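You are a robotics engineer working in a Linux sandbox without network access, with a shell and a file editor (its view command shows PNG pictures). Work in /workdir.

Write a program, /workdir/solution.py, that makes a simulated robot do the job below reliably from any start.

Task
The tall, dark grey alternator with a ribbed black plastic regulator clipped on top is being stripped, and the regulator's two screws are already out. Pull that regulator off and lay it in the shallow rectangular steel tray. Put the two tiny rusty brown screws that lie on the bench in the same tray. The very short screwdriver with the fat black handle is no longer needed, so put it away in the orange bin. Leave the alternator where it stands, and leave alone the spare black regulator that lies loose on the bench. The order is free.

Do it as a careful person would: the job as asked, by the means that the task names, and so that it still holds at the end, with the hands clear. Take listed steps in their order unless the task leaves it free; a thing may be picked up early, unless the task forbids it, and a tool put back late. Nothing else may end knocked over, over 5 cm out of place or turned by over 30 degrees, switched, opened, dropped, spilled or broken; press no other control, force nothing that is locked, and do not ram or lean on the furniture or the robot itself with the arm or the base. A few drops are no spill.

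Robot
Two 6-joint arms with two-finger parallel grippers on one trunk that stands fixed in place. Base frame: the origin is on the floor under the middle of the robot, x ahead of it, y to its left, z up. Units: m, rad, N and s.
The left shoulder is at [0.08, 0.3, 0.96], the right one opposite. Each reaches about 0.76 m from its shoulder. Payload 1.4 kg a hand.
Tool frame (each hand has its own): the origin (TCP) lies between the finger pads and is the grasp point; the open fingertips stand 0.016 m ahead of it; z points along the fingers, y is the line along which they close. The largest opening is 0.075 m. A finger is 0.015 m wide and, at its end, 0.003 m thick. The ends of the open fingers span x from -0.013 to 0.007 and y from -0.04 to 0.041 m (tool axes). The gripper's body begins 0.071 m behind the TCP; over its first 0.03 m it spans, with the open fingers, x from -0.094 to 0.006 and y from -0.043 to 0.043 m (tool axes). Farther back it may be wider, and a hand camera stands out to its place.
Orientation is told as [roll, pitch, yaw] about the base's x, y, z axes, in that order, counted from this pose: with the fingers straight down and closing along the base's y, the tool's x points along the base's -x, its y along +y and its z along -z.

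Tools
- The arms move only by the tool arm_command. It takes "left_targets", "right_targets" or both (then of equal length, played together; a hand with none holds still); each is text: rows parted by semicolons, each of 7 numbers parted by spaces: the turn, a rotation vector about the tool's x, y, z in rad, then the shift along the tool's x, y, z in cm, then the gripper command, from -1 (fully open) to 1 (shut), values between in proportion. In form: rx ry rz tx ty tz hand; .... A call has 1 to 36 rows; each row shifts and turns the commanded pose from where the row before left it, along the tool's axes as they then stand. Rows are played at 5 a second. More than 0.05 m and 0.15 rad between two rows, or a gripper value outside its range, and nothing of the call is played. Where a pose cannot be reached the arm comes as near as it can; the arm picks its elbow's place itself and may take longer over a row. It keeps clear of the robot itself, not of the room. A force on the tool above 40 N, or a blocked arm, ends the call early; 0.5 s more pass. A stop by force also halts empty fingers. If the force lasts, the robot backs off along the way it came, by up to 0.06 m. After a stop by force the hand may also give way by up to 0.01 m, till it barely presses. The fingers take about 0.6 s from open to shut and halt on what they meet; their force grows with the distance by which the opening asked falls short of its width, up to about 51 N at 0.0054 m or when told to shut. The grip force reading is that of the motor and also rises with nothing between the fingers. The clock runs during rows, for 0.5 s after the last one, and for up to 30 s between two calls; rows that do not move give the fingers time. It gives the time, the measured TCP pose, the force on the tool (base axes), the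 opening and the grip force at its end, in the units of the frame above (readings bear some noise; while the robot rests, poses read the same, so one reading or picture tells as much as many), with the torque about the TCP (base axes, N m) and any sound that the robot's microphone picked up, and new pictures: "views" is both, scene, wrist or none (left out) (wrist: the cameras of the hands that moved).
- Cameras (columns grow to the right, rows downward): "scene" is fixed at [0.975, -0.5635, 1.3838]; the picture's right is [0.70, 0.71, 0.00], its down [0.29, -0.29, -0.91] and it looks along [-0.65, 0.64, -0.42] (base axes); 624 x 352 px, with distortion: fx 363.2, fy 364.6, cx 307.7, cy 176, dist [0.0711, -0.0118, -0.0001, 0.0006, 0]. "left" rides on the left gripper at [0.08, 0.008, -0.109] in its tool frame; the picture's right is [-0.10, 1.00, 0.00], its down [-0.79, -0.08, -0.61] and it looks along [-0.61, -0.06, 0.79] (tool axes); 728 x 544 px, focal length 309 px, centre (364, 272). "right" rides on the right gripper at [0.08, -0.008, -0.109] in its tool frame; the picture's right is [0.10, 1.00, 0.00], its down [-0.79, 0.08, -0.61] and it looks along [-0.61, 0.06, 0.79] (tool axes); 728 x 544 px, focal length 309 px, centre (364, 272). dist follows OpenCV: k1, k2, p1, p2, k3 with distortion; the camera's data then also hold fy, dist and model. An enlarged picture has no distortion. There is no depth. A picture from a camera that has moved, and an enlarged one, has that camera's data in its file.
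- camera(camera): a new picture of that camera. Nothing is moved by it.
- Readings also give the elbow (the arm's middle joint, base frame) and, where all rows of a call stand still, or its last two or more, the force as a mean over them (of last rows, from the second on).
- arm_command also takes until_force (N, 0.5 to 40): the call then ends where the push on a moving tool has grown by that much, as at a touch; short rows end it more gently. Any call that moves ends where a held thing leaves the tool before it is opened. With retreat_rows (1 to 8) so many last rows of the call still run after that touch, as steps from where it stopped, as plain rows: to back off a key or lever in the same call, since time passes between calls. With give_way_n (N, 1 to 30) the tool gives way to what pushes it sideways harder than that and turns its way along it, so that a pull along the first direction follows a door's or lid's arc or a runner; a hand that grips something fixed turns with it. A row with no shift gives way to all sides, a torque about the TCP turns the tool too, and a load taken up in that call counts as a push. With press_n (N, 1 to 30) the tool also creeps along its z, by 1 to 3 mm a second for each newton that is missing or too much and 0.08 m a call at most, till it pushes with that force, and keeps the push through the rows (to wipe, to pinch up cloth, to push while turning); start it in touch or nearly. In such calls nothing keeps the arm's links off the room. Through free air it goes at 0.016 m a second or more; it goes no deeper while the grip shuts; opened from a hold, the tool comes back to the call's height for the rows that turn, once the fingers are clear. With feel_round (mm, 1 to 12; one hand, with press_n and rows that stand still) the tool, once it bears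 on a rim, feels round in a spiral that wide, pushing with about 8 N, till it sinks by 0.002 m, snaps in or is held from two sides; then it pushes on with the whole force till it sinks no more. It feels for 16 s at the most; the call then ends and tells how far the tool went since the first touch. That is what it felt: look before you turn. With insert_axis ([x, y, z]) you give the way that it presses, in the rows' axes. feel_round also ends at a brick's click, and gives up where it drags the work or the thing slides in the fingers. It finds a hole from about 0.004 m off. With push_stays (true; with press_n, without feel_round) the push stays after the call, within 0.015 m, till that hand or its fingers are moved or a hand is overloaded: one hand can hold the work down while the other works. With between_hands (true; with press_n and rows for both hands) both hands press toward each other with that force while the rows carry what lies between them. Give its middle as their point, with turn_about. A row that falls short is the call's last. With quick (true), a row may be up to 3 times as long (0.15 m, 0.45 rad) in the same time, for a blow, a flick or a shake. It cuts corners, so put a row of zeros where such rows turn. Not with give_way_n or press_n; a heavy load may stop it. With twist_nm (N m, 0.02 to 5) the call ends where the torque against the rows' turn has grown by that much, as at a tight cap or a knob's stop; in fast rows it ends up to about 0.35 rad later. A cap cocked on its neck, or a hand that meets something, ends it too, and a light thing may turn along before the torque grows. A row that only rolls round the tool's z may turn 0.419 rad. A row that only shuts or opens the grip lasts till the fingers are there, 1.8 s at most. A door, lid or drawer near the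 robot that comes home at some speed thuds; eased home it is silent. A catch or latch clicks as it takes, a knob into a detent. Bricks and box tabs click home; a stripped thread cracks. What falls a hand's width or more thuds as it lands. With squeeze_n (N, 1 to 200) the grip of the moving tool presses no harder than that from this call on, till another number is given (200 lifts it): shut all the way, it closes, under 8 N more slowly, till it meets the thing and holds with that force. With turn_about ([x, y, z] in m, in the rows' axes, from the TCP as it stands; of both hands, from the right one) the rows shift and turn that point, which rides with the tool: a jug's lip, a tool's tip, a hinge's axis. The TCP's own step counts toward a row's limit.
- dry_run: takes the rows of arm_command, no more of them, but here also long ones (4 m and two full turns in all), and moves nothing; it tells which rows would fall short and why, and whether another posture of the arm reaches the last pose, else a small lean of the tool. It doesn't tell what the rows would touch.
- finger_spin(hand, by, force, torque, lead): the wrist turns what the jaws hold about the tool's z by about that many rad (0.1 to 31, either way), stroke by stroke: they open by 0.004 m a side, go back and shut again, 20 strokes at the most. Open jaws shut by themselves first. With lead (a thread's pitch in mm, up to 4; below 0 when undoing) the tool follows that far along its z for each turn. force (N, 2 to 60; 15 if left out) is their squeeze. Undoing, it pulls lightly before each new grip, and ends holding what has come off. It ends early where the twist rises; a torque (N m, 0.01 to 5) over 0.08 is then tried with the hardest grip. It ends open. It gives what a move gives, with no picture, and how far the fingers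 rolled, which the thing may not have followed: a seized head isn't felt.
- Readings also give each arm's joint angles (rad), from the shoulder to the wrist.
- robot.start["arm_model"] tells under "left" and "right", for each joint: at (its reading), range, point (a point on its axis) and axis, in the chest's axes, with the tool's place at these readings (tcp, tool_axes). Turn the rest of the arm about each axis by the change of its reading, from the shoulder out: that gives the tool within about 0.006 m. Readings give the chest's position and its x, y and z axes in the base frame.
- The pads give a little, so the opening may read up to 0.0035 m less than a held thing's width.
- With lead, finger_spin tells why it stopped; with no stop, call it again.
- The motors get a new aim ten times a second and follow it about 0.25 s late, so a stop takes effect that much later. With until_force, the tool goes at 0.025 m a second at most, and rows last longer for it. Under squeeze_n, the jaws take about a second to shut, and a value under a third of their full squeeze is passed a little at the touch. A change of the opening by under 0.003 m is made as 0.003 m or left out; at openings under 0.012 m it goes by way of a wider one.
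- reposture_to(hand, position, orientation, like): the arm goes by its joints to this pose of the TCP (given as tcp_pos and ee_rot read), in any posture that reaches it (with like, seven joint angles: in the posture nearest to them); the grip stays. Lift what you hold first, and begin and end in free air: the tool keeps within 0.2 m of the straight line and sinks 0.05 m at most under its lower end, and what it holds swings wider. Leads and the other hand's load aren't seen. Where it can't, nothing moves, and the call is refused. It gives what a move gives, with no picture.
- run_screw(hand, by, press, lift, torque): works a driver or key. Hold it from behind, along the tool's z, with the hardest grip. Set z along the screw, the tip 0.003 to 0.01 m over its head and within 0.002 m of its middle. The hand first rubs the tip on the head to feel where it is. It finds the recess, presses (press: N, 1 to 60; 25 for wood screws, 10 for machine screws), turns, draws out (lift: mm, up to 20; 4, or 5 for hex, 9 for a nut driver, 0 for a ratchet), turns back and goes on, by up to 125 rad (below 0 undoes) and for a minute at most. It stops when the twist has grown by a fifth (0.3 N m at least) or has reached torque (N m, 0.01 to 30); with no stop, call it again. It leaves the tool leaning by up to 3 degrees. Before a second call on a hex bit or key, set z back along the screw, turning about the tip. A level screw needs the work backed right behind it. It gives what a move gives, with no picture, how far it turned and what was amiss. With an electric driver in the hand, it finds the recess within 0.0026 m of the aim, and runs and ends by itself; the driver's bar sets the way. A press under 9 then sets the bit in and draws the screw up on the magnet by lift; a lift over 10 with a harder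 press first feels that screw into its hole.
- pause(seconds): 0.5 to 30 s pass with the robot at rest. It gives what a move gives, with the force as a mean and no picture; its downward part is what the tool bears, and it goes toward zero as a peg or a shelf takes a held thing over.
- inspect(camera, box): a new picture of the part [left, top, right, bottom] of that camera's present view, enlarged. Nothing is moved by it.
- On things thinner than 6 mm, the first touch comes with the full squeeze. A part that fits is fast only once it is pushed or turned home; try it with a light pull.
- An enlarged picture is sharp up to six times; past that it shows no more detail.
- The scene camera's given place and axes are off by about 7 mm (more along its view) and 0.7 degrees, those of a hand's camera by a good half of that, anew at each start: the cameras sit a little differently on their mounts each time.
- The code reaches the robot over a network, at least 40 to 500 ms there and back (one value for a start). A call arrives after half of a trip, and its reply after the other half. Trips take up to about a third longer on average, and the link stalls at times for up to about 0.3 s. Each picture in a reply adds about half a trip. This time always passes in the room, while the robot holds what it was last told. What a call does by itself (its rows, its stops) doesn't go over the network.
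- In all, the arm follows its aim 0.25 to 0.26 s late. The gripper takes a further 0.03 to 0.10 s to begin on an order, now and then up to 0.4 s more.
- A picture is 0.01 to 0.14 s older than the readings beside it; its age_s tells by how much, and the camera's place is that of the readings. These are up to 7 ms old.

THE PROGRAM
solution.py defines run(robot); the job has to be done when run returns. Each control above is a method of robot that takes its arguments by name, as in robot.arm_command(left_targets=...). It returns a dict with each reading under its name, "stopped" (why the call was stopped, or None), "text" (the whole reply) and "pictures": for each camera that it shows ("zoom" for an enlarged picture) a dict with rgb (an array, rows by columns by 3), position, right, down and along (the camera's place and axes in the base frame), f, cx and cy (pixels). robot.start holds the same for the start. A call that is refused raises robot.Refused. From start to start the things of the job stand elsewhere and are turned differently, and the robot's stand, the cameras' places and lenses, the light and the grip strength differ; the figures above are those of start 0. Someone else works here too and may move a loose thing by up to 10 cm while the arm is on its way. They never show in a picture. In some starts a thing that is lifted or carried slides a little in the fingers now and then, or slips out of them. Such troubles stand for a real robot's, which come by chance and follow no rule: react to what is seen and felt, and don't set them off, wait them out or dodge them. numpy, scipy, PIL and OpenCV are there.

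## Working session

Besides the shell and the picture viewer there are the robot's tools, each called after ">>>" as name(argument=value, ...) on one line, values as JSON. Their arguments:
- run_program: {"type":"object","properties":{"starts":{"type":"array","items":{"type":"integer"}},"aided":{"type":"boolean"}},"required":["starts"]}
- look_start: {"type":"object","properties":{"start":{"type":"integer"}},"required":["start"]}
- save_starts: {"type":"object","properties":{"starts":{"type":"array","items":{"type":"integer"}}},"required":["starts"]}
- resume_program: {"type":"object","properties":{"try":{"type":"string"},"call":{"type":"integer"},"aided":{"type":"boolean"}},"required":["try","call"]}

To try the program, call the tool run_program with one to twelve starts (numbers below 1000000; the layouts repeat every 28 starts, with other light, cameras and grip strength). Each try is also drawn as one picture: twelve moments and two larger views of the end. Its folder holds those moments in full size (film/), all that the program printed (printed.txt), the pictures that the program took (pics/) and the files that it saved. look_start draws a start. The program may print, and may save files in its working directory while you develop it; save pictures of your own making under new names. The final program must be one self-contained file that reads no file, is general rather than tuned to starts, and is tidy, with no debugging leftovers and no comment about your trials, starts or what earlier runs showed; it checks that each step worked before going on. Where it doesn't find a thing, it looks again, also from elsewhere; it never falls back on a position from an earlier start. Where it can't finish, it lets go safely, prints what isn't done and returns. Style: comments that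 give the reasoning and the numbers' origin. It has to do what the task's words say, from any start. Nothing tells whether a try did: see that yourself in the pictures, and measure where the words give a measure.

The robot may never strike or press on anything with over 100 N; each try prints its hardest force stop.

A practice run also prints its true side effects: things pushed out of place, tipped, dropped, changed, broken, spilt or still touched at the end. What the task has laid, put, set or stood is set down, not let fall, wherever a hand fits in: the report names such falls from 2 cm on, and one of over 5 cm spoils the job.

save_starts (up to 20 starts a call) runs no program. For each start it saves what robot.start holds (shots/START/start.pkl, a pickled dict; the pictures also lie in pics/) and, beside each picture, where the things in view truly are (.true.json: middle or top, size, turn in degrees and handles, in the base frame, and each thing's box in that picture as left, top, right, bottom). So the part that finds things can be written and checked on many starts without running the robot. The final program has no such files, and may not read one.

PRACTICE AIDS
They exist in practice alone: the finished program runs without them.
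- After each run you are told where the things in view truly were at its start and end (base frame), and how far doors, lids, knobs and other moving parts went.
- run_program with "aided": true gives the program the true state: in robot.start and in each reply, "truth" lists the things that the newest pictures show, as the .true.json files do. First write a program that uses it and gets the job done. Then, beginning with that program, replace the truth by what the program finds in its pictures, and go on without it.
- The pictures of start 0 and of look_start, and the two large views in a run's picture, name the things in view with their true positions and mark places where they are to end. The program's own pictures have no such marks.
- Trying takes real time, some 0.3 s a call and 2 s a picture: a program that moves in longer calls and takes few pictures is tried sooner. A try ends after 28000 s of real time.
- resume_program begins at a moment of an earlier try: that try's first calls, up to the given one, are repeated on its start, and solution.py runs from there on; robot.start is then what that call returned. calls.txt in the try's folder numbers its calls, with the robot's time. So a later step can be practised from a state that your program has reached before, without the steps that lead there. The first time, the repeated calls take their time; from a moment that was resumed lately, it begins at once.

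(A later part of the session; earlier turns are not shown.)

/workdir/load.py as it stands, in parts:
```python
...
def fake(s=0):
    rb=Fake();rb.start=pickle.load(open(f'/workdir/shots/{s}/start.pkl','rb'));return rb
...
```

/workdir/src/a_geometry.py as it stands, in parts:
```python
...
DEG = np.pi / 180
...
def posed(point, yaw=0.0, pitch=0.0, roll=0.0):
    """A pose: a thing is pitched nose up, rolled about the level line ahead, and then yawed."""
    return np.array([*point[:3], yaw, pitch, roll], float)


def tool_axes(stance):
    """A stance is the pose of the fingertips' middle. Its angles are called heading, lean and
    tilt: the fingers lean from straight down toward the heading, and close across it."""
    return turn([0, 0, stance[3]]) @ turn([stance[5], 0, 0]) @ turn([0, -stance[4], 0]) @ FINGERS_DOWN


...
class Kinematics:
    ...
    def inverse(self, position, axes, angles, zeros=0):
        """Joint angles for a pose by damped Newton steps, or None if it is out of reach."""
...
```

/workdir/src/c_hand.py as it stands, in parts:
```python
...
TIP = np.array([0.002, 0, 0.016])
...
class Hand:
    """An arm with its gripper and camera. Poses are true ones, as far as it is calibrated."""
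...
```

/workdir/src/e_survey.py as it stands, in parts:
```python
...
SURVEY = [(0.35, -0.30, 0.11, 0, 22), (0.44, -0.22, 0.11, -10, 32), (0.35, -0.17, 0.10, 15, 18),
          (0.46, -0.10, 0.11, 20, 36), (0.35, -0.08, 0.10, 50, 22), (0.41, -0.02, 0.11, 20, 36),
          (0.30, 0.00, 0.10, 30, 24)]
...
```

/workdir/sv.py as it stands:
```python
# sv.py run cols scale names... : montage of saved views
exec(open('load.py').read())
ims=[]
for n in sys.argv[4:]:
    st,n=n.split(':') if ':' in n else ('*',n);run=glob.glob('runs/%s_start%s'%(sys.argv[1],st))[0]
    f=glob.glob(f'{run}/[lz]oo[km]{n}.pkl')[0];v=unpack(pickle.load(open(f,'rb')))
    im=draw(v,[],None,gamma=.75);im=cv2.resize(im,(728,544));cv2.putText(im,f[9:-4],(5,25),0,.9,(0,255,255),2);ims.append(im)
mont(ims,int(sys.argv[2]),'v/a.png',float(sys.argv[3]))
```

View /workdir/runs/028_start25/film.png

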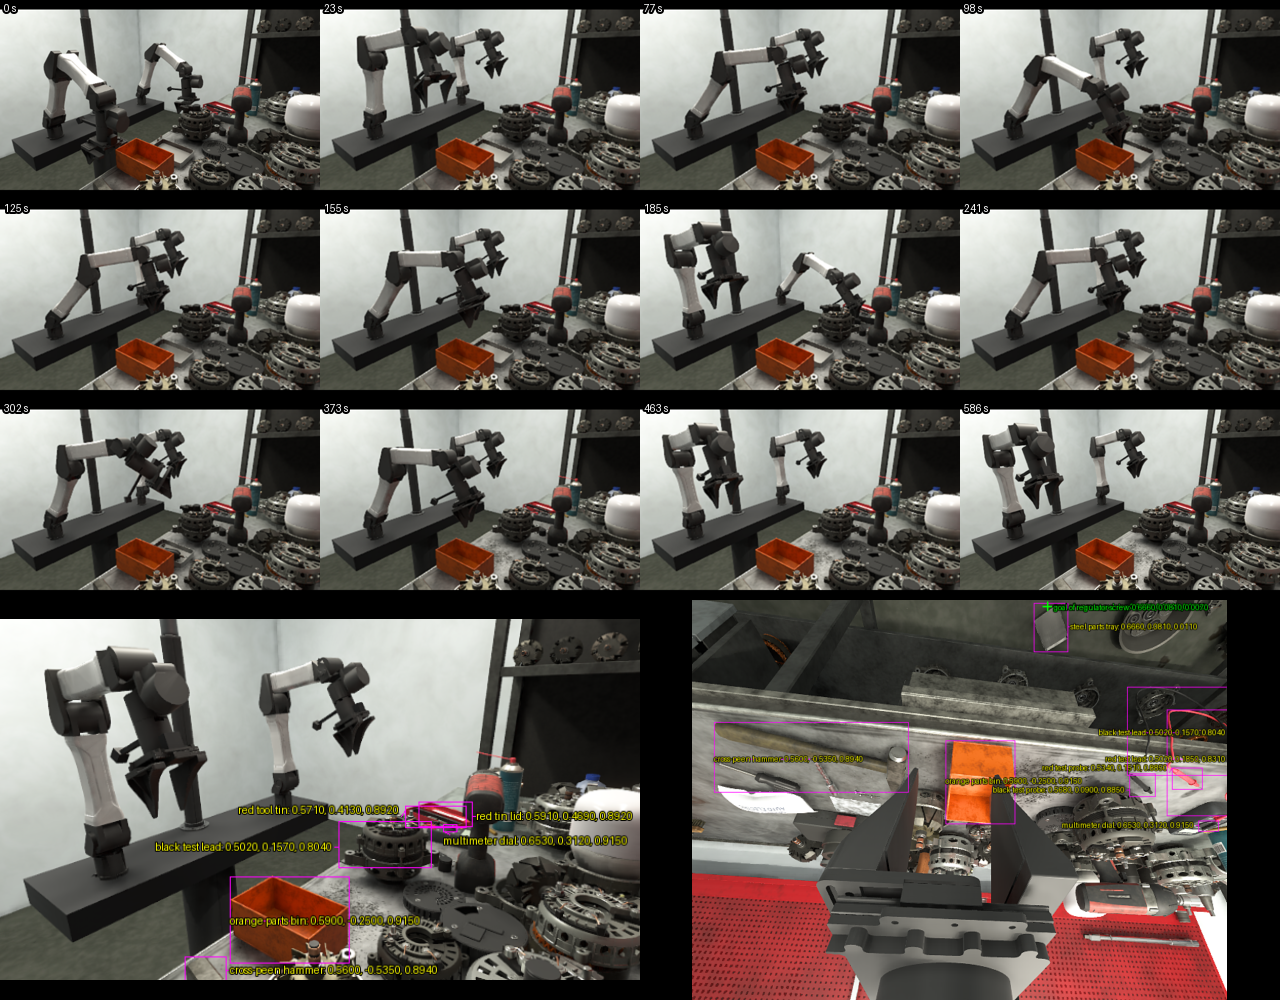

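```bash
cd /workdir && awk '/grip 40.8/{f=1} f{print} /== screw/{if(f)exit}' runs/028_start25/log.txt | cut -c1-160; grep -n -B3 -A8 STOPPED runs/028_start25/log.txt | cut -c1-160 | head -30
```

```text
  grip 40.8 [2.8 2.5 0. ]
   lift [-3.6 -2.6 -3.7] 40.8 [-8.3 -6.2 -6. ]
STATE 197 picked regulator right
  stance right (array([ 621.1, -121.9,  885.7,   -0.8,   52.1,    0. ]), 'room 10.1')
  route 392 3
   step right [ 602.   -32.6 1059.3    6.7   55.1   -0.1] [ -1.5   0.5 -15.7] 40.8 [8.  4.9 3. ]
   step right [ 610.   -69.8 1039.9    3.6   53.8   -0.1] [ -4.3   0.2 -15.2] 40.8 [-5.6 -2.2 -4.6]
   step right [ 621.1 -121.9  928.7   -0.8   52.1    0. ] [-5.5  0.3 -2.1] 40.8 [-2.2 -0.3  0.6]
   look39 right
  find steel tray 1 0.49 [ 616 -124  894] [0 0 0] | 0.49 [ 616 -124  894] [0 0 0] | 0.20 [615 -24 894] [-3  0  0]
   step right [ 621.1 -121.9  928.7   -0.8   52.1    0. ] [-5.5  0.  -2.2] 40.8 [1.7 1.1 0. ]
   creep [ -6.7  -4.8 -32.1] [0. 0. 0.] [1.4 1.9 4.3]
   creep [ -9.9  -4.3 -30.5] [-8.5 -3.4 -8.1] [3.3 2.2 5. ]
   creep [ -9.8  -3.2 -30.8] [-8.7 -6.6 -9.2] [4.1 3.2 4.7]
   creep [ -9.9  -2.3 -30.7] [-9.1 -8.  -9. ] [3.4 2.8 3.7]
   creep [-10.   -1.9 -30.5] [-9.1 -8.5 -8.8] [3.5 3.6 5.6]
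   creep [-10.   -1.9 -30.7] [-9.  -9.  -9.2] [2.2 2.5 4.7]
   creep [-10.   -1.8 -30.6] [-9.1 -8.9 -9.1] [3.7 3.6 4.3]
   step right [ 621.1 -121.9  928.7   -0.8   52.1    0. ] [ -0.4  -3.  -11. ] 40.8 [ 0.2 -0.9  1.2]
TROUBLE the regulator met something on its way down
== regulator
STATE 210 advance regulator
  stance right (array([ 621.1, -121.9,  885.7,   -0.8,   52.1,    0. ]), 'room 10.1')
   step right [ 621.1 -121.9  928.7   -0.8   52.1    0. ] [ -0.4  -3.  -11.2] 40.8 [-4.9 -2.7 -0.6]
   look40 right
  find steel tray 1 0.47 [ 616 -125  894] [0 0 0] | 0.40 [ 616 -127  894] [1 0 0] | 0.22 [ 692 -124  894] [1 0 0]
   creep [-11.4   1.2 -28.2] [0. 0. 0.] [-0.1 -0.2  6.4]
   creep [-11.2  -0.1 -27.3] [-8.1 -0.4 -8.6] [2.9 0.3 6.2]
   creep [-11.2  -0.2 -27.3] [-9.  -0.5 -8.9] [ 3.3 -0.1  5.7]
   creep [-11.5  -0.2 -27.1] [-9.2 -0.6 -8.9] [3.2 2.1 6.1]
   creep [-11.4  -0.2 -27.1] [-9.  -0.8 -9.1] [3.2 2.4 6.8]
   creep [-11.5  -0.3 -27.2] [-9.  -0.9 -9. ] [3.7 0.6 6. ]
   step right [ 621.1 -121.9  928.7   -0.8   52.1    0. ] [ -1.4  -1.2 -13.7] 40.8 [-6.9 -3.9  1.8]
TROUBLE the regulator met something on its way down
  stance right (array([504.5, -37.3, 889.6, -10. ,  44. ,   0. ]), 'room 11.0')
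  route 54 3
   step right [527.5 -64.4 937.1  -6.8  46.6  -0.3] [  2.4  -7.4 -19.3] 40.8 [8.  2.2 2.6]
   step right [485.6 -37.8 928.1  -9.5  44.4  -0. ] [-9.9  1.  -9.8] 40.8 [4.1 1.7 1.6]
   step right [477.2 -32.4 918.3 -10.   44.    0. ] [-17.1   0.1 -10. ] 40.8 [ 0.2 -0.3  1.1]
   look41 right
  find steel tray 1 0.26 [ 611 -127  894] [-9  0  0] | 0.22 [705  -7 894] [-10   0   0] | 0.21 [ 543 -113  894] [-13   0   0]
  find orange bin 1 0.09 [ 498 -121  941] [-44   0   0] | 0.07 [ 560 -150  941] [75  0  0] | 0.01 [ 544 -234  941] [-42   0   0]
   step right [477.2 -32.4 918.3 -10.   44.    0. ] [-17.5   0.3 -10. ] 40.8 [1.3 1.5 2.4]
   creep [ 37.5  -4.7 -18.9] [0. 0. 0.] [-9.9 -5.3  6.4]
   creep [  7.9 -11.  -15.4] [0. 0. 0.] [-5.  -1.4  5.8]
   creep [ -3.7  -8.8 -13.9] [-4.3 -6.1 -7.9] [-3.2  0.7  7.8]
   creep [ -3.6  -8.7 -12.9] [-7.4 -8.7 -8.8] [0.4 5.  7.5]
   creep [ -3.6  -8.7 -12.7] [-9.  -9.  -8.8] [-0.7  3.   7.6]
   creep [ -3.7  -8.7 -12.7] [-9.1 -8.9 -9. ] [0.  3.2 8. ]
   step right [477.2 -32.4 918.3 -10.   44.    0. ] [ -4.5 -10.  -25.4] 50.9 [-1.1 -3.  -2.6]
== screw
220-  stance right (array([ 577.1, -247.1,  887.3,   -0.5,   29.3,    0. ]), 'room 4.5')
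221-  route 95 3
222-   step right [516.3 -42.5 925.7 -10.   33.3  -0.7] [-0.4 -0.2 -0.7] 25.9 [-2.4 -1.2 -2.9]
223:STOPPED stopped in row 11 (right hand): the held thing left the tool; the commanded pose is now the measured one 260.3
224-   step right [ 563.9 -202.6  981.7   -2.6   30.2   -0.2] [ -5.4  20.9 -10.3] 0.0 [0.4 0.1 0.5]
225-TROUBLE the screwdriver slipped out of the fingers
226-== screwdriver
227-STATE 162 advance screwdriver
228-  stance right (array([ 523.5, -213.5,  988.5,   43.4,   25. ,    0. ]), 'room 48.6')
229-   step right [ 523.5 -213.5  988.5   43.4   25.     0. ] [-1.1  0.9  3.4] 0.0 [-10.5   1.   -5.2]
230-   look28 right
231-  stance right (array([ 520.7, -190.3,  992.2,   13.4,   20. ,    0. ]), 'room 51.2')
```

```bash
cd /workdir && grep -rhi -e 'commanded pose' -e 'short' -e 'reach' runs/*/printed.txt runs/*/log.txt 2>/dev/null | sed 's/[0-9.-]\+/N/g' | cut -c1-260 | sort | uniq -c | sort -rn | head -20; python sv.py 028 2 0.7 25:28 25:29 25:30 25:41
```

```text
     10 TROUBLE the left arm does not reach [N N N]
      7 STOPPED stopped in row N (right hand): the held thing left the tool; the commanded pose is now the measured one N
      4 STOPPED stopped in row N (right hand): the force on the tool changed by as much as was asked; the commanded pose now lies on the row's line, as far along as the tool got N
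      2 Not done: the screw into the steel tray: the left arm does not reach [N N N]N
      2 <run_path>NTrouble: the left arm does not reach [N N N]
      2     raise Trouble(f"the {selfNside} arm does not reach {npNround(tip, N)}")
      1 {'stopped': None, 'text': 'left hand would fall short: row N (row N: the arm is stretched; short by N m and N rad; no clear posture reaches the last pose from here; it does with the tool turned by [N, N, N] rad about the base axes)', 'left hand would fall shor
      1 stopped in row N (left hand): the held thing left the tool; the commanded pose is now the measured one
      1 regulator the right hand finds no room within its reach
      1 TROUBLE the right hand finds no room within its reach
      1 Not done: the screwdriver into the orange bin: the left arm does not reach [N N N]N
      1 Not done: the regulator into the steel tray: the left arm does not reach [N N N]N
      1 <run_path>NTrouble: the right arm does not reach [ N N  N]
      1     raise Trouble(f"the {selfNside} arm does not reach {npNround(stance[:N], N)}")
```

View /workdir/v/a.png

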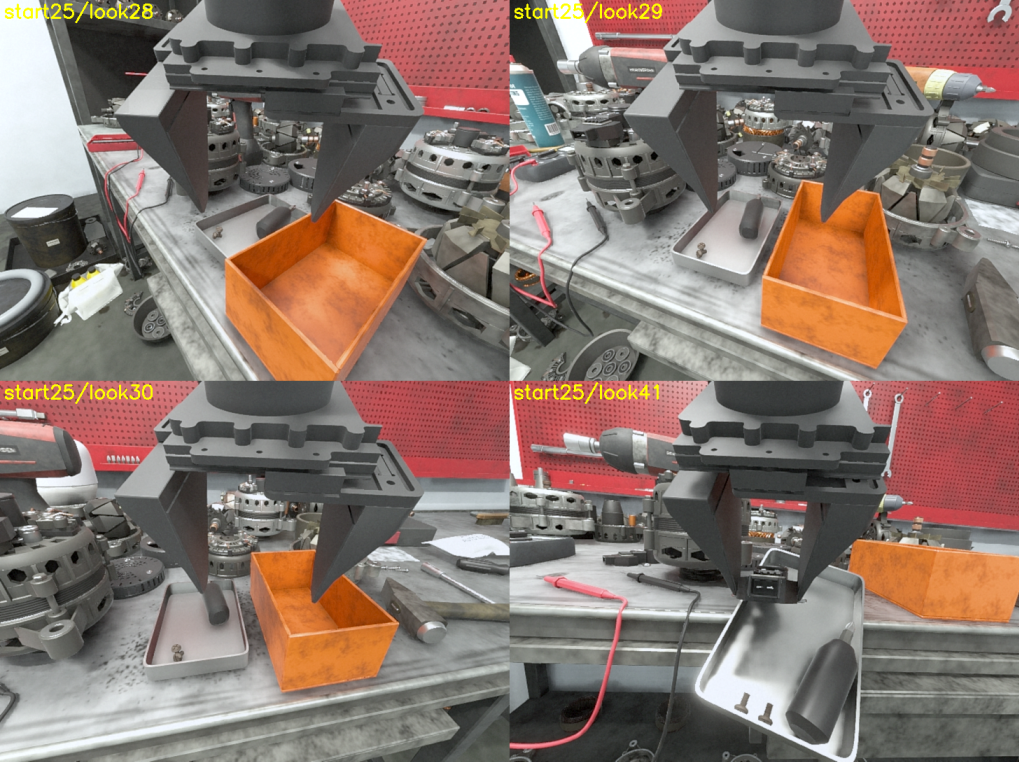

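```bash
cd /workdir; awk '/== screwdriver/{exit} {print}' runs/028_start26/log.txt | grep -v -e creep -e '  stance' -e STATE | cut -c1-135 | head -90
```

```text
calibrated 897 0.22
bench 0.8772
  find steel tray 14 0.42 [608 -74 898] [0 0 0] | 0.24 [624 -74 898] [0 0 0] | 0.24 [579 -75 898] [0 0 0]
  find orange bin 14 0.22 [ 592 -199  945] [0 0 0] | 0.17 [ 639 -199  945] [0 0 0] | 0.16 [ 522 -199  945] [0 0 0]
  find regulator on the alternator 14 0.17 [ 584   84 1019] [9 0 0] | 0.06 [ 709 -255 1017] [-23   0   0] | 0.06 [ 716 -234 1016] [-21 
  find screwdriver 14 0.72 [626 290 893] [1 0 0] | 0.72 [626 290 893] [0 0 0] | 0.29 [628 336 893] [-9  0  0]
  find screw 14 0.92 [508 -26 885] [0 0 0] | 0.88 [519   2 885] [0 0 0] | 0.87 [510 -26 881] [0 0 0]
  find screw 14 0.88 [519   2 885] [0 0 0] | 0.81 [521   2 881] [0 0 0] | 0.43 [ 574 -379  885] [0 0 0]
== screw
   step right [485.8 -66.8 984.9  61.4  25.    0. ] [ 3.  -2.7  3.7] 75.1 [-12.1  -5.5  -5.4]
   look01 right
   step right [468.3 -50.2 984.9  31.4  25.    0. ] [ 1.3 -0.8 -4.6] 75.1 [6.4 4.2 3.2]
   look02 right
   step right [461.5 -27.2 984.9   1.4  25.    0. ] [ 1.3 -2.6  2.9] 75.1 [-5.3 -6.1 -3.1]
   look03 right
  find steel tray 3 0.70 [607 -74 898] [0 0 0] | 0.70 [607 -74 898] [0 0 0] | 0.23 [583 -50 898] [90  0  0]
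  find screw 3 1.38 [508 -26 885] [0 0 0] | 1.34 [510 -25 881] [0 0 0] | 0.33 [665  71 881] [0 0 0]
   step right [485.5 -34.8 909.4  21.4  45.    0. ] [-1.   0.6 -5. ] 23.8 [ 6.3  4.2 -0.2]
   look04 right
  find steel tray 1 0.45 [615 -76 898] [0 0 0] | 0.36 [616 -69 898] [-3  0  0] | 0.21 [490 -58 898] [90  0  0]
  find orange bin 1 0.25 [ 591 -193  945] [-8  0  0] | 0.15 [ 634 -173  945] [-6  0  0] | 0.11 [ 593 -180  945] [-8  0  0]
   zoom05 right
  find screw 1 1.34 [516 -24 885] [0 0 0] | 0.92 [529 -18 881] [0 0 0] | 0.90 [505 -28 881] [0 0 0]
   sideways 1.5
  grip 8.6 [3.5 2.  2.5]
   lift [ -1.   -1.2 -11.7] 8.6 [-0.3 -0.1 -2.6]
  route 59 2
   step right [530.6 -46.  926.8  15.   44.9  -0.2] [-2.3  2.2 -7.5] 8.6 [-1.4 -0.4 -2.4]
   step right [575.1 -90.2 928.1   0.   46.9   0. ] [-3.3  2.6  2.8] 8.6 [-6.1 -3.4 -1.8]
   look06 right
  find steel tray 1 0.70 [609 -75 898] [0 0 0] | 0.70 [609 -75 898] [0 0 0] | 0.29 [582 -75 898] [0 0 0]
   step right [575.1 -90.2 928.1   0.   46.9   0. ] [-1.5  2.7  2.5] 8.6 [-5.9 -2.5 -1.6]
   step right [575.1 -90.2 928.1   0.   46.9   0. ] [ -0.4  -1.  -11.9] 18.6 [ 0.1 -0.4 -2.8]
== screw
   step right [ 535.1 -134.5  980.5   52.3   30.     0. ] [0.3 0.3 2.4] 18.6 [-11.6  -1.4  -5. ]
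   look07 right
   step right [ 525.7 -108.6  984.9   22.3   25.     0. ] [ 1.9 -3.6  3. ] 75.1 [1.9 0.3 1.9]
   look08 right
   step right [514.2 -83.6 980.5  -7.7  30.    0. ] [ 2.4 -3.3 -3.5] 75.1 [9.8 5.5 4.1]
   look09 right
  find steel tray 3 0.59 [609 -75 898] [0 0 0] | 0.59 [609 -75 898] [0 0 0] | 0.21 [591 -75 898] [0 0 0]
  find orange bin 3 0.63 [ 588 -199  945] [0 0 0] | 0.63 [ 588 -199  945] [0 0 0] | 0.20 [ 646 -199  945] [0 0 0]
  find screw 3 1.29 [572 -88 885] [0 0 0] | 1.06 [575 -86 881] [0 0 0] | 0.36 [615  59 881] [0 0 0]
== screw
   step right [494.3 -47.2 980.5  63.3  30.    0. ] [-0.7  0.5  2.3] 75.1 [-9.5 -2.9 -4.3]
   look10 right
   step right [480.2 -23.5 984.9  33.3  25.    0. ] [ 2.2 -2.7  2.6] 75.1 [-2.9 -2.1 -2.6]
   look11 right
   step right [464.1  -1.2 980.5   3.3  30.    0. ] [ 3.9 -2.6 -5.2] 75.1 [9.2 7.8 3.9]
   look12 right
  find steel tray 3 0.66 [608 -75 898] [0 0 0] | 0.66 [608 -75 898] [0 0 0] | 0.23 [586 -75 898] [0 0 0]
  find screw 3 1.35 [519   1 885] [0 0 0] | 1.28 [521   3 881] [0 0 0] | 0.38 [679 -29 881] [0 0 0]
   step right [506.3  -7.3 915.1  33.2  27.    0. ] [-1.5 -1.1  2.9] 25.1 [0.1 0.9 0.7]
   look13 right
  find steel tray 1 0.70 [608 -74 898] [0 0 0] | 0.70 [608 -74 898] [0 0 0] | 0.26 [633 -74 898] [1 0 0]
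  find orange bin 1 0.20 [766 -12 945] [4 0 0] | 0.20 [765 -25 945] [0 0 0]
   zoom14 right
  find screw 1 1.33 [522   3 881] [0 0 0] | 1.32 [518   0 885] [0 0 0] | 0.19 [576  -8 881] [0 0 0]
   sideways 0.2
  grip 8.9 [0.9 1.9 0.2]
   lift [0.7 1.2 5.3] 8.9 [-9.  -5.8 -2.6]
STOPPED stopped in row 5 (right hand): the held thing left the tool; the commanded pose is now the measured one 175.7
   step right [569.5 -54.3 926.8  10.2  34.4   0. ] [-1.5  3.5 -9.6] 0.0 [-0.4  0.7 -0.2]
TROUBLE the screw slipped out of the fingers
== screw
   step right [507.8 -48.3 980.5  -3.7  30.    0. ] [ 1.6 -3.3 -8.6] 0.0 [-0.8 -1.8 -3.5]
   look15 right
   step right [513.4 -76.2 980.5  26.3  30.    0. ] [-1.3  1.9 -5.7] 75.1 [6.6 3.3 2.9]
   look16 right
   step right [532.2 -97.6 980.5  56.3  30.    0. ] [-1.4  1.6  4. ] 75.1 [-12.3  -3.2  -6. ]
   look17 right
  find steel tray 3 0.66 [608 -76 898] [1 0 0] | 0.66 [608 -76 898] [1 0 0] | 0.27 [590 -77 898] [0 0 0]
  find orange bin 3 0.55 [ 589 -199  945] [0 0 0] | 0.55 [ 589 -199  945] [0 0 0] | 0.23 [ 616 -200  945] [0 0 0]
  find screw 3 1.30 [556 -61 885] [0 0 0] | 1.21 [559 -60 881] [0 0 0] | 0.44 [ 719 -135  881] [0 0 0]
   step right [540.6 -62.4 915.1   5.7  27.    0. ] [ 0.9 -2.6  4.9] 25.1 [-7.4 -5.  -3.2]
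   look18 right
  find steel tray 1 0.64 [609 -75 898] [0 0 0] | 0.64 [609 -75 898] [0 0 0] | 0.31 [584 -51 898] [90  0  0]
  find orange bin 1 0.43 [ 592 -198  945] [2 0 0] | 0.42 [ 592 -198  945] [2 0 0] | 0.19 [ 626 -199  945] [0 0 0]
   zoom19 right
  find screw 1 1.30 [563 -60 881] [0 0 0] | 1.26 [558 -61 885] [0 0 0] | 0.83 [582 -90 881] [0 0 0]
   sideways 0.4
  grip 0.0 [2.2 1.5 2. ]
   step right [540.7 -62.7 915.1   5.7  27.    0. ] [ -0.7  -2.8 -11. ] 25.1 [-4.1 -3.  -2.9]
TROUBLE the fingers shut to 0.0 mm at the screw
== screw
   step right [ 524.8 -106.6  980.5   55.7   30.     0. ] [-1.1  1.5 -5.2] 25.1 [-9.  -1.7 -4.6]
   look20 right
   step right [513.9 -81.4 984.9  25.7  25.    0. ] [ 0.7 -2.4  3.2] 75.1 [-12.4  -6.7  -6.9]
   look21 right
   step right [501.  -57.1 980.5  -4.3  30.    0. ] [ 0.9 -3.  -5.4] 75.1 [5.1 3.6 1. ]
```

```bash
cd /workdir && awk '/== screwdriver/{f=1} /== regulator/{exit} f{print}' runs/028_start27/log.txt | cut -c1-150 | head -60
```

```text
== screwdriver
STATE 108 advance screwdriver
   step right [ 344.4 -304.8 1077.1    3.4   22.5   -4.6] [ 4.8 -0.4 -1.5] 75.0 [4.1 1.9 3.9]
  stance left (array([ 494. ,  209.5, 1001.3,  -44.2,   20. ,    0. ]), 'room 83.7')
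   step left [ 494.   209.5 1001.3  -44.2   20.     0. ] [0.8 2.5 3. ] 75.0 [-9.5  1.9 -5.1]
   look23 left
  stance left (array([ 484.5,  192.5, 1001.3,  -14.2,   20. ,    0. ]), 'room 85.4')
   step left [ 484.5  192.5 1001.3  -14.2   20.     0. ] [ 1.1  1.  -4. ] 75.0 [ 6.2 -0.7  3.4]
   look24 left
  stance left (array([ 484.8,  173. , 1001.3,   15.8,   20. ,    0. ]), 'room 65.8')
   step left [ 484.8  173.  1001.3   15.8   20.     0. ] [0.6 1.1 3.5] 75.0 [-8.9  3.4 -5.4]
   look25 left
  find screwdriver 3 1.09 [523 183 898] [-1  0  0] | 1.09 [523 183 898] [-1  0  0] | 0.46 [512  38 898] [19  0  0]
  stance right (array([531.2, 186.9, 895.5,  -1.1,  46. ,  30. ]), 'room 15.1')
   step left [ 344.7  299.4 1068.1    4.3   19.9   -0.4] [ 3.5 -0.6 -0.9] 75.0 [ 4.  -1.6  3.7]
  stance right (array([531.2, 186.9, 895.5,  -1.1,  46. ,  30. ]), 'room 15.1')
  route 112 4
   step right [444.3  25.8 968.8 -14.6  38.7  19.1] [-0.9 -4.1  3.7] 42.0 [1.5 0.6 0.1]
   step right [464.2  87.9 948.5 -30.2  41.7  23.6] [ 2.9 -1.8  6. ] 42.0 [-6.2 -9.9 -2.9]
   step right [499.4 164.7 922.5 -16.   45.6  29.4] [ 3.9 -6.2  7. ] 42.0 [-4.2 -4.2 -1.2]
   step right [502.2 173.6 919.6  -1.1  46.   30. ] [-0.4  1.1 -7.8] 42.0 [6.3 7.4 0.4]
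   look26 right
  find steel tray 1 0.21 [ 662 -169  903] [-40   0   0] | 0.07 [589 -75 903] [-30   0   0] | 0.06 [682 -20 903] [-36   0   0]
  find orange bin 1 
  find screwdriver 1 0.85 [519 183 898] [4 0 0] | 0.82 [520 183 898] [4 0 0] | 0.12 [524 133 898] [20  0  0]
   sideways -0.1
   creep [  5.7   2.2 -14.6] [-0.8  0.6 -9.3] [-8.8 -7.7 -1.2]
   creep [  0.5  -0.1 -14. ] [-1.   0.3 -8.6] [-5.7 -6.9 -1.5]
   creep [  0.4  -0.1 -14.1] [-0.7  0.2 -9.1] [-5.5 -7.1 -0.4]
   creep [  0.4  -0.1 -14.1] [-0.3  0.1 -9. ] [-5.1 -6.1 -0.5]
   step right [502.2 173.7 919.6  -1.1  46.   30. ] [ 2.  -3.6 -7. ] 42.0 [5.9 6.6 0.5]
TROUBLE the fingers met something at the screwdriver
== screwdriver
STATE 127 advance screwdriver
  route 115 3
   step right [486.5 117.3 930.9 -30.4  43.1  25.4] [ 2.3 -1.8  7.1] 42.0 [3.8 4.4 1.1]
   step right [440.9  44.5 958.3 -29.7  39.2  19.8] [ 0.9 -0.3 -2.7] 42.0 [4.8 7.2 1.3]
   step right [ 344.4 -304.8 1077.1    3.4   22.5   -4.6] [ 3.4 -1.4 -3.6] 42.0 [-3.8  1.2 -5.1]
  stance left (array([ 496.2,  209.5, 1001.3,  -44.1,   20. ,    0. ]), 'room 83.7')
   step left [ 496.2  209.5 1001.3  -44.1   20.     0. ] [1.4 3.6 2.1] 75.0 [-5.5  1.7 -2. ]
   look27 left
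  stance left (array([ 486.7,  192.5, 1001.3,  -14.1,   20. ,    0. ]), 'room 85.4')
   step left [ 486.7  192.5 1001.3  -14.1   20.     0. ] [ 1.3  1.2 -5.5] 75.0 [-1.9  1.4 -2.9]
   look28 left
  stance left (array([ 487. ,  173. , 1001.3,   15.9,   20. ,    0. ]), 'room 65.1')
   step left [ 487.   173.  1001.3   15.9   20.     0. ] [1.1 1.5 2.5] 75.0 [-7.   3.  -4.3]
   look29 left
  find screwdriver 3 1.10 [523 184 898] [3 0 0] | 1.09 [523 185 898] [4 0 0] | 0.08 [561 278 898] [81  0  0]
  stance right (array([524.6, 193. , 895.5,   3.2,  46. ,  30. ]), 'room 15.1')
   step left [ 344.7  299.4 1068.1    4.3   19.9   -0.4] [ 4.5 -1.5 -0.5] 75.0 [ 2.6 -1.8  0.2]
  stance right (array([524.6, 193. , 895.5,   3.2,  46. ,  30. ]), 'room 15.1')
  route 121 3
   step right [448.6  54.9 959.6 -26.8  40.   21.1] [ 0.5 -4.1  2.9] 42.0 [-5.  -8.5 -3.2]
   step right [496.7 177.5 929.6 -11.8  46.   30. ] [ 1.5 -7.8  4.9] 42.0 [-6.4 -9.  -0.9]
   step right [496.7 177.5 919.6   3.2  46.   30. ] [-0.9 -1.5 -9.3] 42.0 [ 8.4  9.9 -0.4]
   look30 right
  find steel tray 1 0.11 [581 -65 903] [-24   0   0] | 0.11 [579 -64 903] [-24   0   0] | 0.09 [634 -91 903] [-29   0   0]
  find orange bin 1 
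  find screwdriver 1 0.59 [523 186 898] [10  0  0] | 0.57 [523 186 898] [11  0  0] | 0.36 [486 171 898] [34  0  0]
   sideways -1.6
```

```bash
cd /workdir && grep -n -A16 'zoom19' runs/028_start26/log.txt | cut -c1-140; grep -n -A9 'look22' runs/028_start26/log.txt | cut -c1-140;  python sv.py 028 2 0.7 26:16 26:19 26:21 26:22
```

```text
130:   zoom19 right
131-  find screw 1 1.30 [563 -60 881] [0 0 0] | 1.26 [558 -61 885] [0 0 0] | 0.83 [582 -90 881] [0 0 0]
132-   sideways 0.4
133-   creep [  7.8  -0.3 -10.7] [ 3.5  0.5 -3.2] [-8.5 -3.  -1. ]
134-   creep [ 0.9  0.2 -5.3] [ 2.1  0.7 -3.8] [-13.7  -6.7  -2.9]
135-   creep [-3.1 -1.8 -6.6] [ -0.8  -1.2 -10. ] [-1.4 -0.8  2.1]
136-   creep [-2.7 -1.6 -3.9] [-3.1 -2.7 -6.8] [7.8 3.6 3.8]
137-   creep [-2.6 -1.5 -3.8] [-5.4 -3.9 -8.9] [6.3 4.7 3.5]
138-   creep [-2.5 -1.4 -3.9] [-7.6 -5.1 -9.1] [4.5 4.1 3.1]
139-  grip 0.0 [2.2 1.5 2. ]
140-   step right [540.7 -62.7 915.1   5.7  27.    0. ] [ -0.7  -2.8 -11. ] 25.1 [-4.1 -3.  -2.9]
141-TROUBLE the fingers shut to 0.0 mm at the screw
142-== screw
143-STATE 102 advance screw
144-  stance right (array([ 524.8, -106.6,  980.5,   55.7,   30. ,    0. ]), 'room 36.8')
145-   step right [ 524.8 -106.6  980.5   55.7   30.     0. ] [-1.1  1.5 -5.2] 25.1 [-9.  -1.7 -4.6]
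146-   look20 right
152:   look22 right
153-  find steel tray 3 0.57 [606 -82 898] [3 0 0] | 0.57 [606 -82 898] [3 0 0] | 0.21 [587 -83 898] [3 0 0]
154-  find orange bin 3 0.62 [ 588 -199  945] [0 0 0] | 0.62 [ 588 -199  945] [0 0 0] | 0.21 [ 632 -199  945] [0 0 0]
155-  find screw 3 0.35 [671 -30 885] [0 0 0] | 0.32 [678 -29 881] [0 0 0] | 0.29 [548 -84 881] [0 0 0]
156-   step right [ 346.6 -301.8 1069.     1.4   21.2   -0.5] [ 0.4  1.5 -3.6] 75.1 [ 0.7  0.8 -0.2]
157-  find screw 14 0.49 [ 573 -379  885] [0 0 0] | 0.37 [478 277 881] [0 0 0] | 0.32 [ 578 -381  881] [0 0 0]
158-  stance right (array([ 536.8, -349.9,  984.9,  -38.8,   25. ,    0. ]), 'room 76.4')
159-   step right [ 536.8 -349.9  984.9  -38.8   25.     0. ] [-0.1  5.   3.8] 75.1 [-1.3 -0.5  0.4]
160-   look23 right
161-  stance right (array([ 527.1, -371.9,  984.9,   -8.8,   25. ,    0. ]), 'room 90.3')
```

View /workdir/v/a.png

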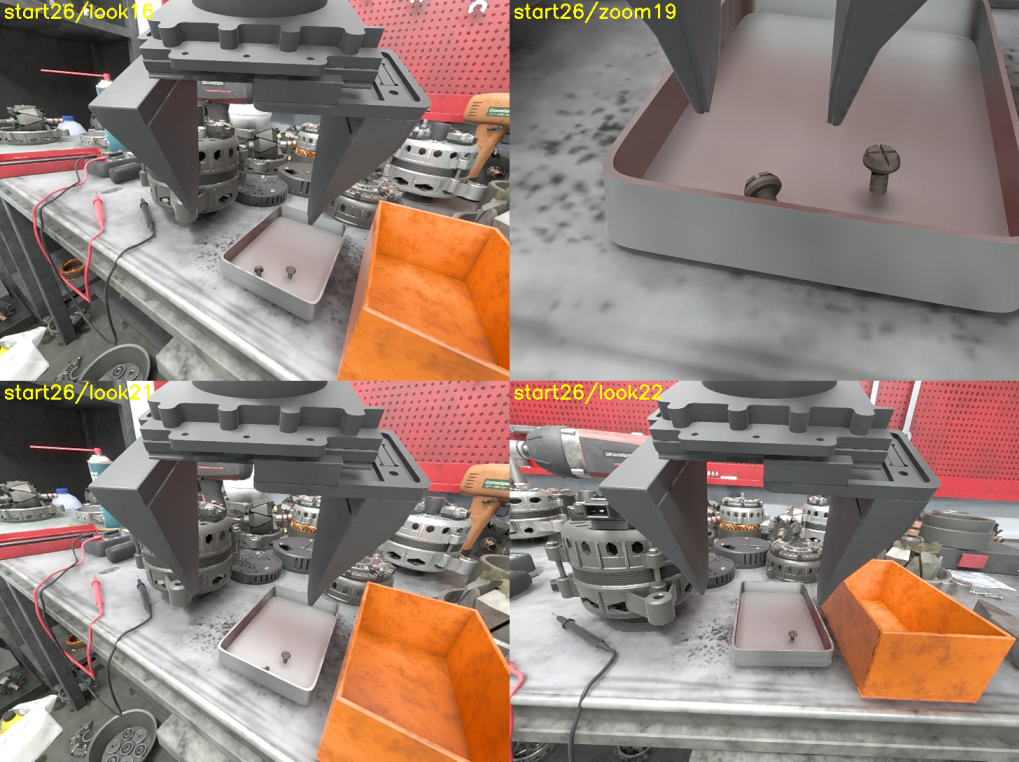

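```bash
cd /workdir && cat > solution.py <<'EOF'
def run(robot):
    def go(rows,**k):
        r=robot.arm_command(right_targets=';'.join(rows),views='none',**k)
        print(r['right_tcp_pos'],repr(r['stopped']),'| keys',[k for k in r if 'right_' not in k and 'left_' not in k],'|',r['text'][:420].replace('\n',' / '));print()
    go(['0 0 0 0 0 -3 -1']*5)
    go(['0 0 0 0 0 -3 -1']*12)
    go(['0 0 0 0 0 0 -1']*2)
    go(['0 0 0 0 0 3 -1']*2)
    go(['0 0 0 0 0.5 0 -1']*8,until_force=0.5)
EOF
cat > t31.py <<'EOF'
exec(open('load.py').read())
for s in (0,3,25):
  for side,m in (('right',1),('left',-1)):
    h=Hand(fake(s),side)
    for x,y,rise,hd,lean in SURVEY:
        st=posed((x,y*m,h.chain.points[1,2]+rise),hd*m*DEG,lean*DEG);ax=tool_axes(st)
        a=h.chain.inverse(st[:3]-ax@TIP,ax,h.reading.angles)
        if s==25: print(side,(x,y,rise,hd,lean),None if a is None else np.minimum(a-h.chain.limits[:,0],h.chain.limits[:,1]-a)/DEG)
EOF
python t31.py
```

```text
right (0.35, -0.3, 0.11, 0, 22) [148.   84.9  81.2  10.1  88.  118. ]
right (0.44, -0.22, 0.11, -10, 32) [157.5  97.8  70.2  19.5  74.8  95.9]
right (0.35, -0.17, 0.1, 15, 18) [148.5  94.4  73.    7.2  85.1 108.9]
right (0.46, -0.1, 0.11, 20, 36) [145.2 100.3  62.4  25.9  83.4 111.7]
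right (0.35, -0.08, 0.1, 50, 22) [136.8 101.1  65.8  10.3  82.9 105.2]
right (0.41, -0.02, 0.11, 20, 36) [131.   98.4  59.5  23.1  75.3  99.9]
right (0.3, 0.0, 0.1, 30, 24) [119.8 101.5  61.7  10.5  78.8  96.6]
left (0.35, -0.3, 0.11, 0, 22) [148.   84.9  81.2  10.1  88.  118. ]
left (0.44, -0.22, 0.11, -10, 32) [157.4  97.8  70.2  19.5  74.8  95.9]
left (0.35, -0.17, 0.1, 15, 18) [148.5  94.4  73.    7.2  85.1 108.9]
left (0.46, -0.1, 0.11, 20, 36) [145.2 100.3  62.4  25.9  83.4 111.7]
left (0.35, -0.08, 0.1, 50, 22) [136.8 101.1  65.9  10.3  82.9 105.2]
left (0.41, -0.02, 0.11, 20, 36) [131.   98.4  59.5  23.1  75.3  99.9]
left (0.3, 0.0, 0.1, 30, 24) [119.8 101.5  61.7  10.5  78.8  96.6]
```

>>> run_program(starts=[0])

```text
start 0: the program ran to its end; ended at 5 s after 5 calls; force stops 0; side effects: none; picture: runs/029_start0/film.png
truly, at the start (base frame, m): worn regulator middle [0.548, 0.036, 1.022], turned -78.0 degrees; steel parts tray top [0.56, -0.125, 0.883], turned 0.0 degrees; regulator screw middle [0.463, -0.066, 0.886], turned -129.0 degrees; steel parts tray middle [0.56, -0.125, 0.891], turned 0.0 degrees; regulator screw middle [0.452, -0.028, 0.886], turned 103.0 degrees; stubby screwdriver middle [0.595, 0.237, 0.896], turned -90.0 degrees; orange parts bin middle [0.54, -0.25, 0.915], turned 0.0 degrees; red test lead middle [0.451, 0.185, 0.831]; red tool tin middle [0.521, 0.413, 0.892], turned -19.0 degrees; cross bit middle [0.513, 0.424, 0.89], turned -105.0 degrees; red test probe middle [0.484, 0.151, 0.885], turned -22.0 degrees; black test lead middle [0.451, 0.154, 0.806]; multimeter dial middle [0.603, 0.312, 0.915], turned to 0.0 degrees (shut -100.0, open 100.0); digital multimeter middle [0.612, 0.313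, 0.901], turned -86.0 degrees; red tin lid middle [0.541, 0.469, 0.892], turned to 180.0 degrees (shut 0.0, open 180.0); black test probe middle [0.519, 0.089, 0.885], turned -26.0 degrees
truly, at the end (base frame, m): worn regulator middle [0.548, 0.036, 1.022], turned -78.0 degrees; steel parts tray top [0.56, -0.125, 0.883], turned 0.0 degrees; regulator screw middle [0.463, -0.066, 0.886], turned -129.0 degrees; steel parts tray middle [0.56, -0.125, 0.891], turned 0.0 degrees; regulator screw middle [0.452, -0.028, 0.886], turned 103.0 degrees; stubby screwdriver middle [0.595, 0.237, 0.896], turned -90.0 degrees; orange parts bin middle [0.54, -0.25, 0.915], turned 0.0 degrees; red test lead middle [0.451, 0.185, 0.831]; red tool tin middle [0.521, 0.413, 0.892], turned -19.0 degrees; cross bit middle [0.513, 0.424, 0.89], turned -105.0 degrees; red test probe middle [0.484, 0.151, 0.885], turned -22.0 degrees; black test lead middle [0.451, 0.154, 0.806]; multimeter dial middle [0.603, 0.312, 0.915], turned to 0.0 degrees (shut -100.0, open 100.0); digital multimeter middle [0.612, 0.313, 0.901], turned -86.0 degrees; red tin lid middle [0.541, 0.469, 0.892], turned to 180.0 degrees (shut 0.0, open 180.0); black test probe middle [0.519, 0.089, 0.885], turned -26.0 degrees
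truly, parts that move: multimeter dial turns from -100 (shut) to 100 (open) degrees: 0 at the start, 0 to 0 on the way, 0 at the end; red tin lid turns from 0 (shut) to 180 (open) degrees: 180 at the start, 180 to 180 on the way, 180 at the end
on', 'chest axes', 'pictures'] | clock: 2.4 / left_tcp_pos: [0.3933, 0.2991, 0.8911] / left_ee_rot: [0.006, 0.016, -0.01] / left_ft_force: [-0.3, 0.4, 0.0] / left_wrist_torque: [-0.01, 0.03, 0.03] / left_opening: 0.0751 / left_grip_force: 0.2 / left_joint angles: [0.005, 0.463, 0.0, 1.613, 1.084, 1.576, -0.005] / left_elbow: [0.1979, 0.2993, 1.1962] / right_tcp_pos: [0.3051, -0.2997, 1.0339] / right_ee_rot: [-0.007, -0.007, 0.01] / right_ft_force: [-2.0, -0.2, -1.9] / righ

[0.3052, -0.2997, 1.0339] None | keys ['stopped', 'text', 'clock', "right joints allow a turn about the tool's z of", 'chest position', 'chest axes', 'pictures'] | clock: 3.4 / left_tcp_pos: [0.3933, 0.2991, 0.8911] / left_ee_rot: [0.006, 0.016, -0.01] / left_ft_force: [-0.4, 0.6, -0.5] / left_mean force: [0.38, -0.04, 0.22] / left_wrist_torque: [-0.03, 0.02, -0.02] / left_opening: 0.0751 / left_grip_force: 0.0 / left_joint angles: [0.005, 0.463, 0.0, 1.613, 1.084, 1.576, -0.005] / left_elbow: [0.1979, 0.2993, 1.1962] / right_tcp_pos: [0.3052, -0.2997, 1.0339] / right_ee_rot: [-0.007, -0.007, 0.01] / 

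[0.307, -0.3001, 0.9748] None | keys ['stopped', 'text', 'clock', "right joints allow a turn about the tool's z of", 'chest position', 'chest axes', 'pictures'] | clock: 4.4 / left_tcp_pos: [0.3933, 0.2991, 0.8911] / left_ee_rot: [0.006, 0.016, -0.01] / left_ft_force: [0.1, -0.2, -1.0] / left_wrist_torque: [-0.01, 0.0, -0.01] / left_opening: 0.0751 / left_grip_force: 0.0 / left_joint angles: [0.005, 0.463, 0.0, 1.613, 1.084, 1.576, -0.005] / left_elbow: [0.1979, 0.2993, 1.1962] / right_tcp_pos: [0.307, -0.3001, 0.9748] / right_ee_rot: [-0.007, 0.0, 0.009] / right_ft_force: [5.0, -0.2, 1.4] / right_wr

[0.3066, -0.2991, 0.9745] "stopped in row 2 (right hand): the force on the tool changed by as much as was asked; the commanded pose now lies on the row's line, as far along as the tool got" | keys ['stopped', 'text', 'clock', "right joints allow a turn about the tool's z of", 'chest position', 'chest axes', 'stopped in row 2 (right hand)', 'pictures'] | clock: 5.4 / left_tcp_pos: [0.3933, 0.2991, 0.8911] / left_ee_rot: [0.006, 0.016, -0.01] / left_ft_force: [-0.5, -0.3, -0.3] / left_wrist_torque: [-0.02, 0.01, -0.01] / left_opening: 0.0751 / left_grip_force: 0.0 / left_joint angles: [0.005, 0.463, 0.0, 1.613, 1.084, 1.576, -0.005] / left_elbow: [0.1979, 0.2993, 1.1962] / right_tcp_pos: [0.3066, -0.2991, 0.9745] / right_ee_rot: [-0.007, 0.001, 0.009] / right_ft_force: [0.4, 0.2, -1.1] / rig
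```

```bash
cd /workdir && cut -c1-700 runs/029_start0/printed.txt | head -4; cat runs/029_start0/calls.txt
```

```text
[0.305, -0.2997, 1.0338] None | keys ['stopped', 'text', 'clock', "right joints allow a turn about the tool's z of", 'chest position', 'chest axes', 'pictures'] | clock: 1.6 / left_tcp_pos: [0.3933, 0.2991, 0.8911] / left_ee_rot: [0.006, 0.016, -0.01] / left_ft_force: [0.1, -0.2, -0.1] / left_wrist_torque: [-0.01, -0.02, -0.03] / left_opening: 0.0751 / left_grip_force: 0.0 / left_joint angles: [0.005, 0.463, 0.0, 1.613, 1.084, 1.576, -0.005] / left_elbow: [0.1979, 0.2993, 1.1962] / right_tcp_pos: [0.305, -0.2997, 1.0338] / right_ee_rot: [-0.007, -0.007, 0.01] / right_ft_force: [-5.3, -0.5, -4.2] / ri

[0.3051, -0.2997, 1.0339] None | keys ['stopped', 'text', 'clock', 'right hand out of reach, approached as far as the arm can', "right joints allow a turn about the tool's z of", 'chest position', 'chest axes', 'pictures'] | clock: 2.4 / left_tcp_pos: [0.3933, 0.2991, 0.8911] / left_ee_rot: [0.006, 0.016, -0.01] / left_ft_force: [-0.3, 0.4, 0.0] / left_wrist_torque: [-0.01, 0.03, 0.03] / left_opening: 0.0751 / left_grip_force: 0.2 / left_joint angles: [0.005, 0.463, 0.0, 1.613, 1.084, 1.576, -0.005] / left_elbow: [0.1979, 0.2993, 1.1962] / right_tcp_pos: [0.3051, -0.2997, 1.0339] / right_ee_rot: [-0.007, -0.007, 0.01] / right_ft_force: [-2.0, -0.2, -1.9] / righ

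1 1.6 s arm_command
2 2.4 s arm_command
3 3.4 s arm_command
4 4.4 s arm_command
5 5.4 s arm_command
```

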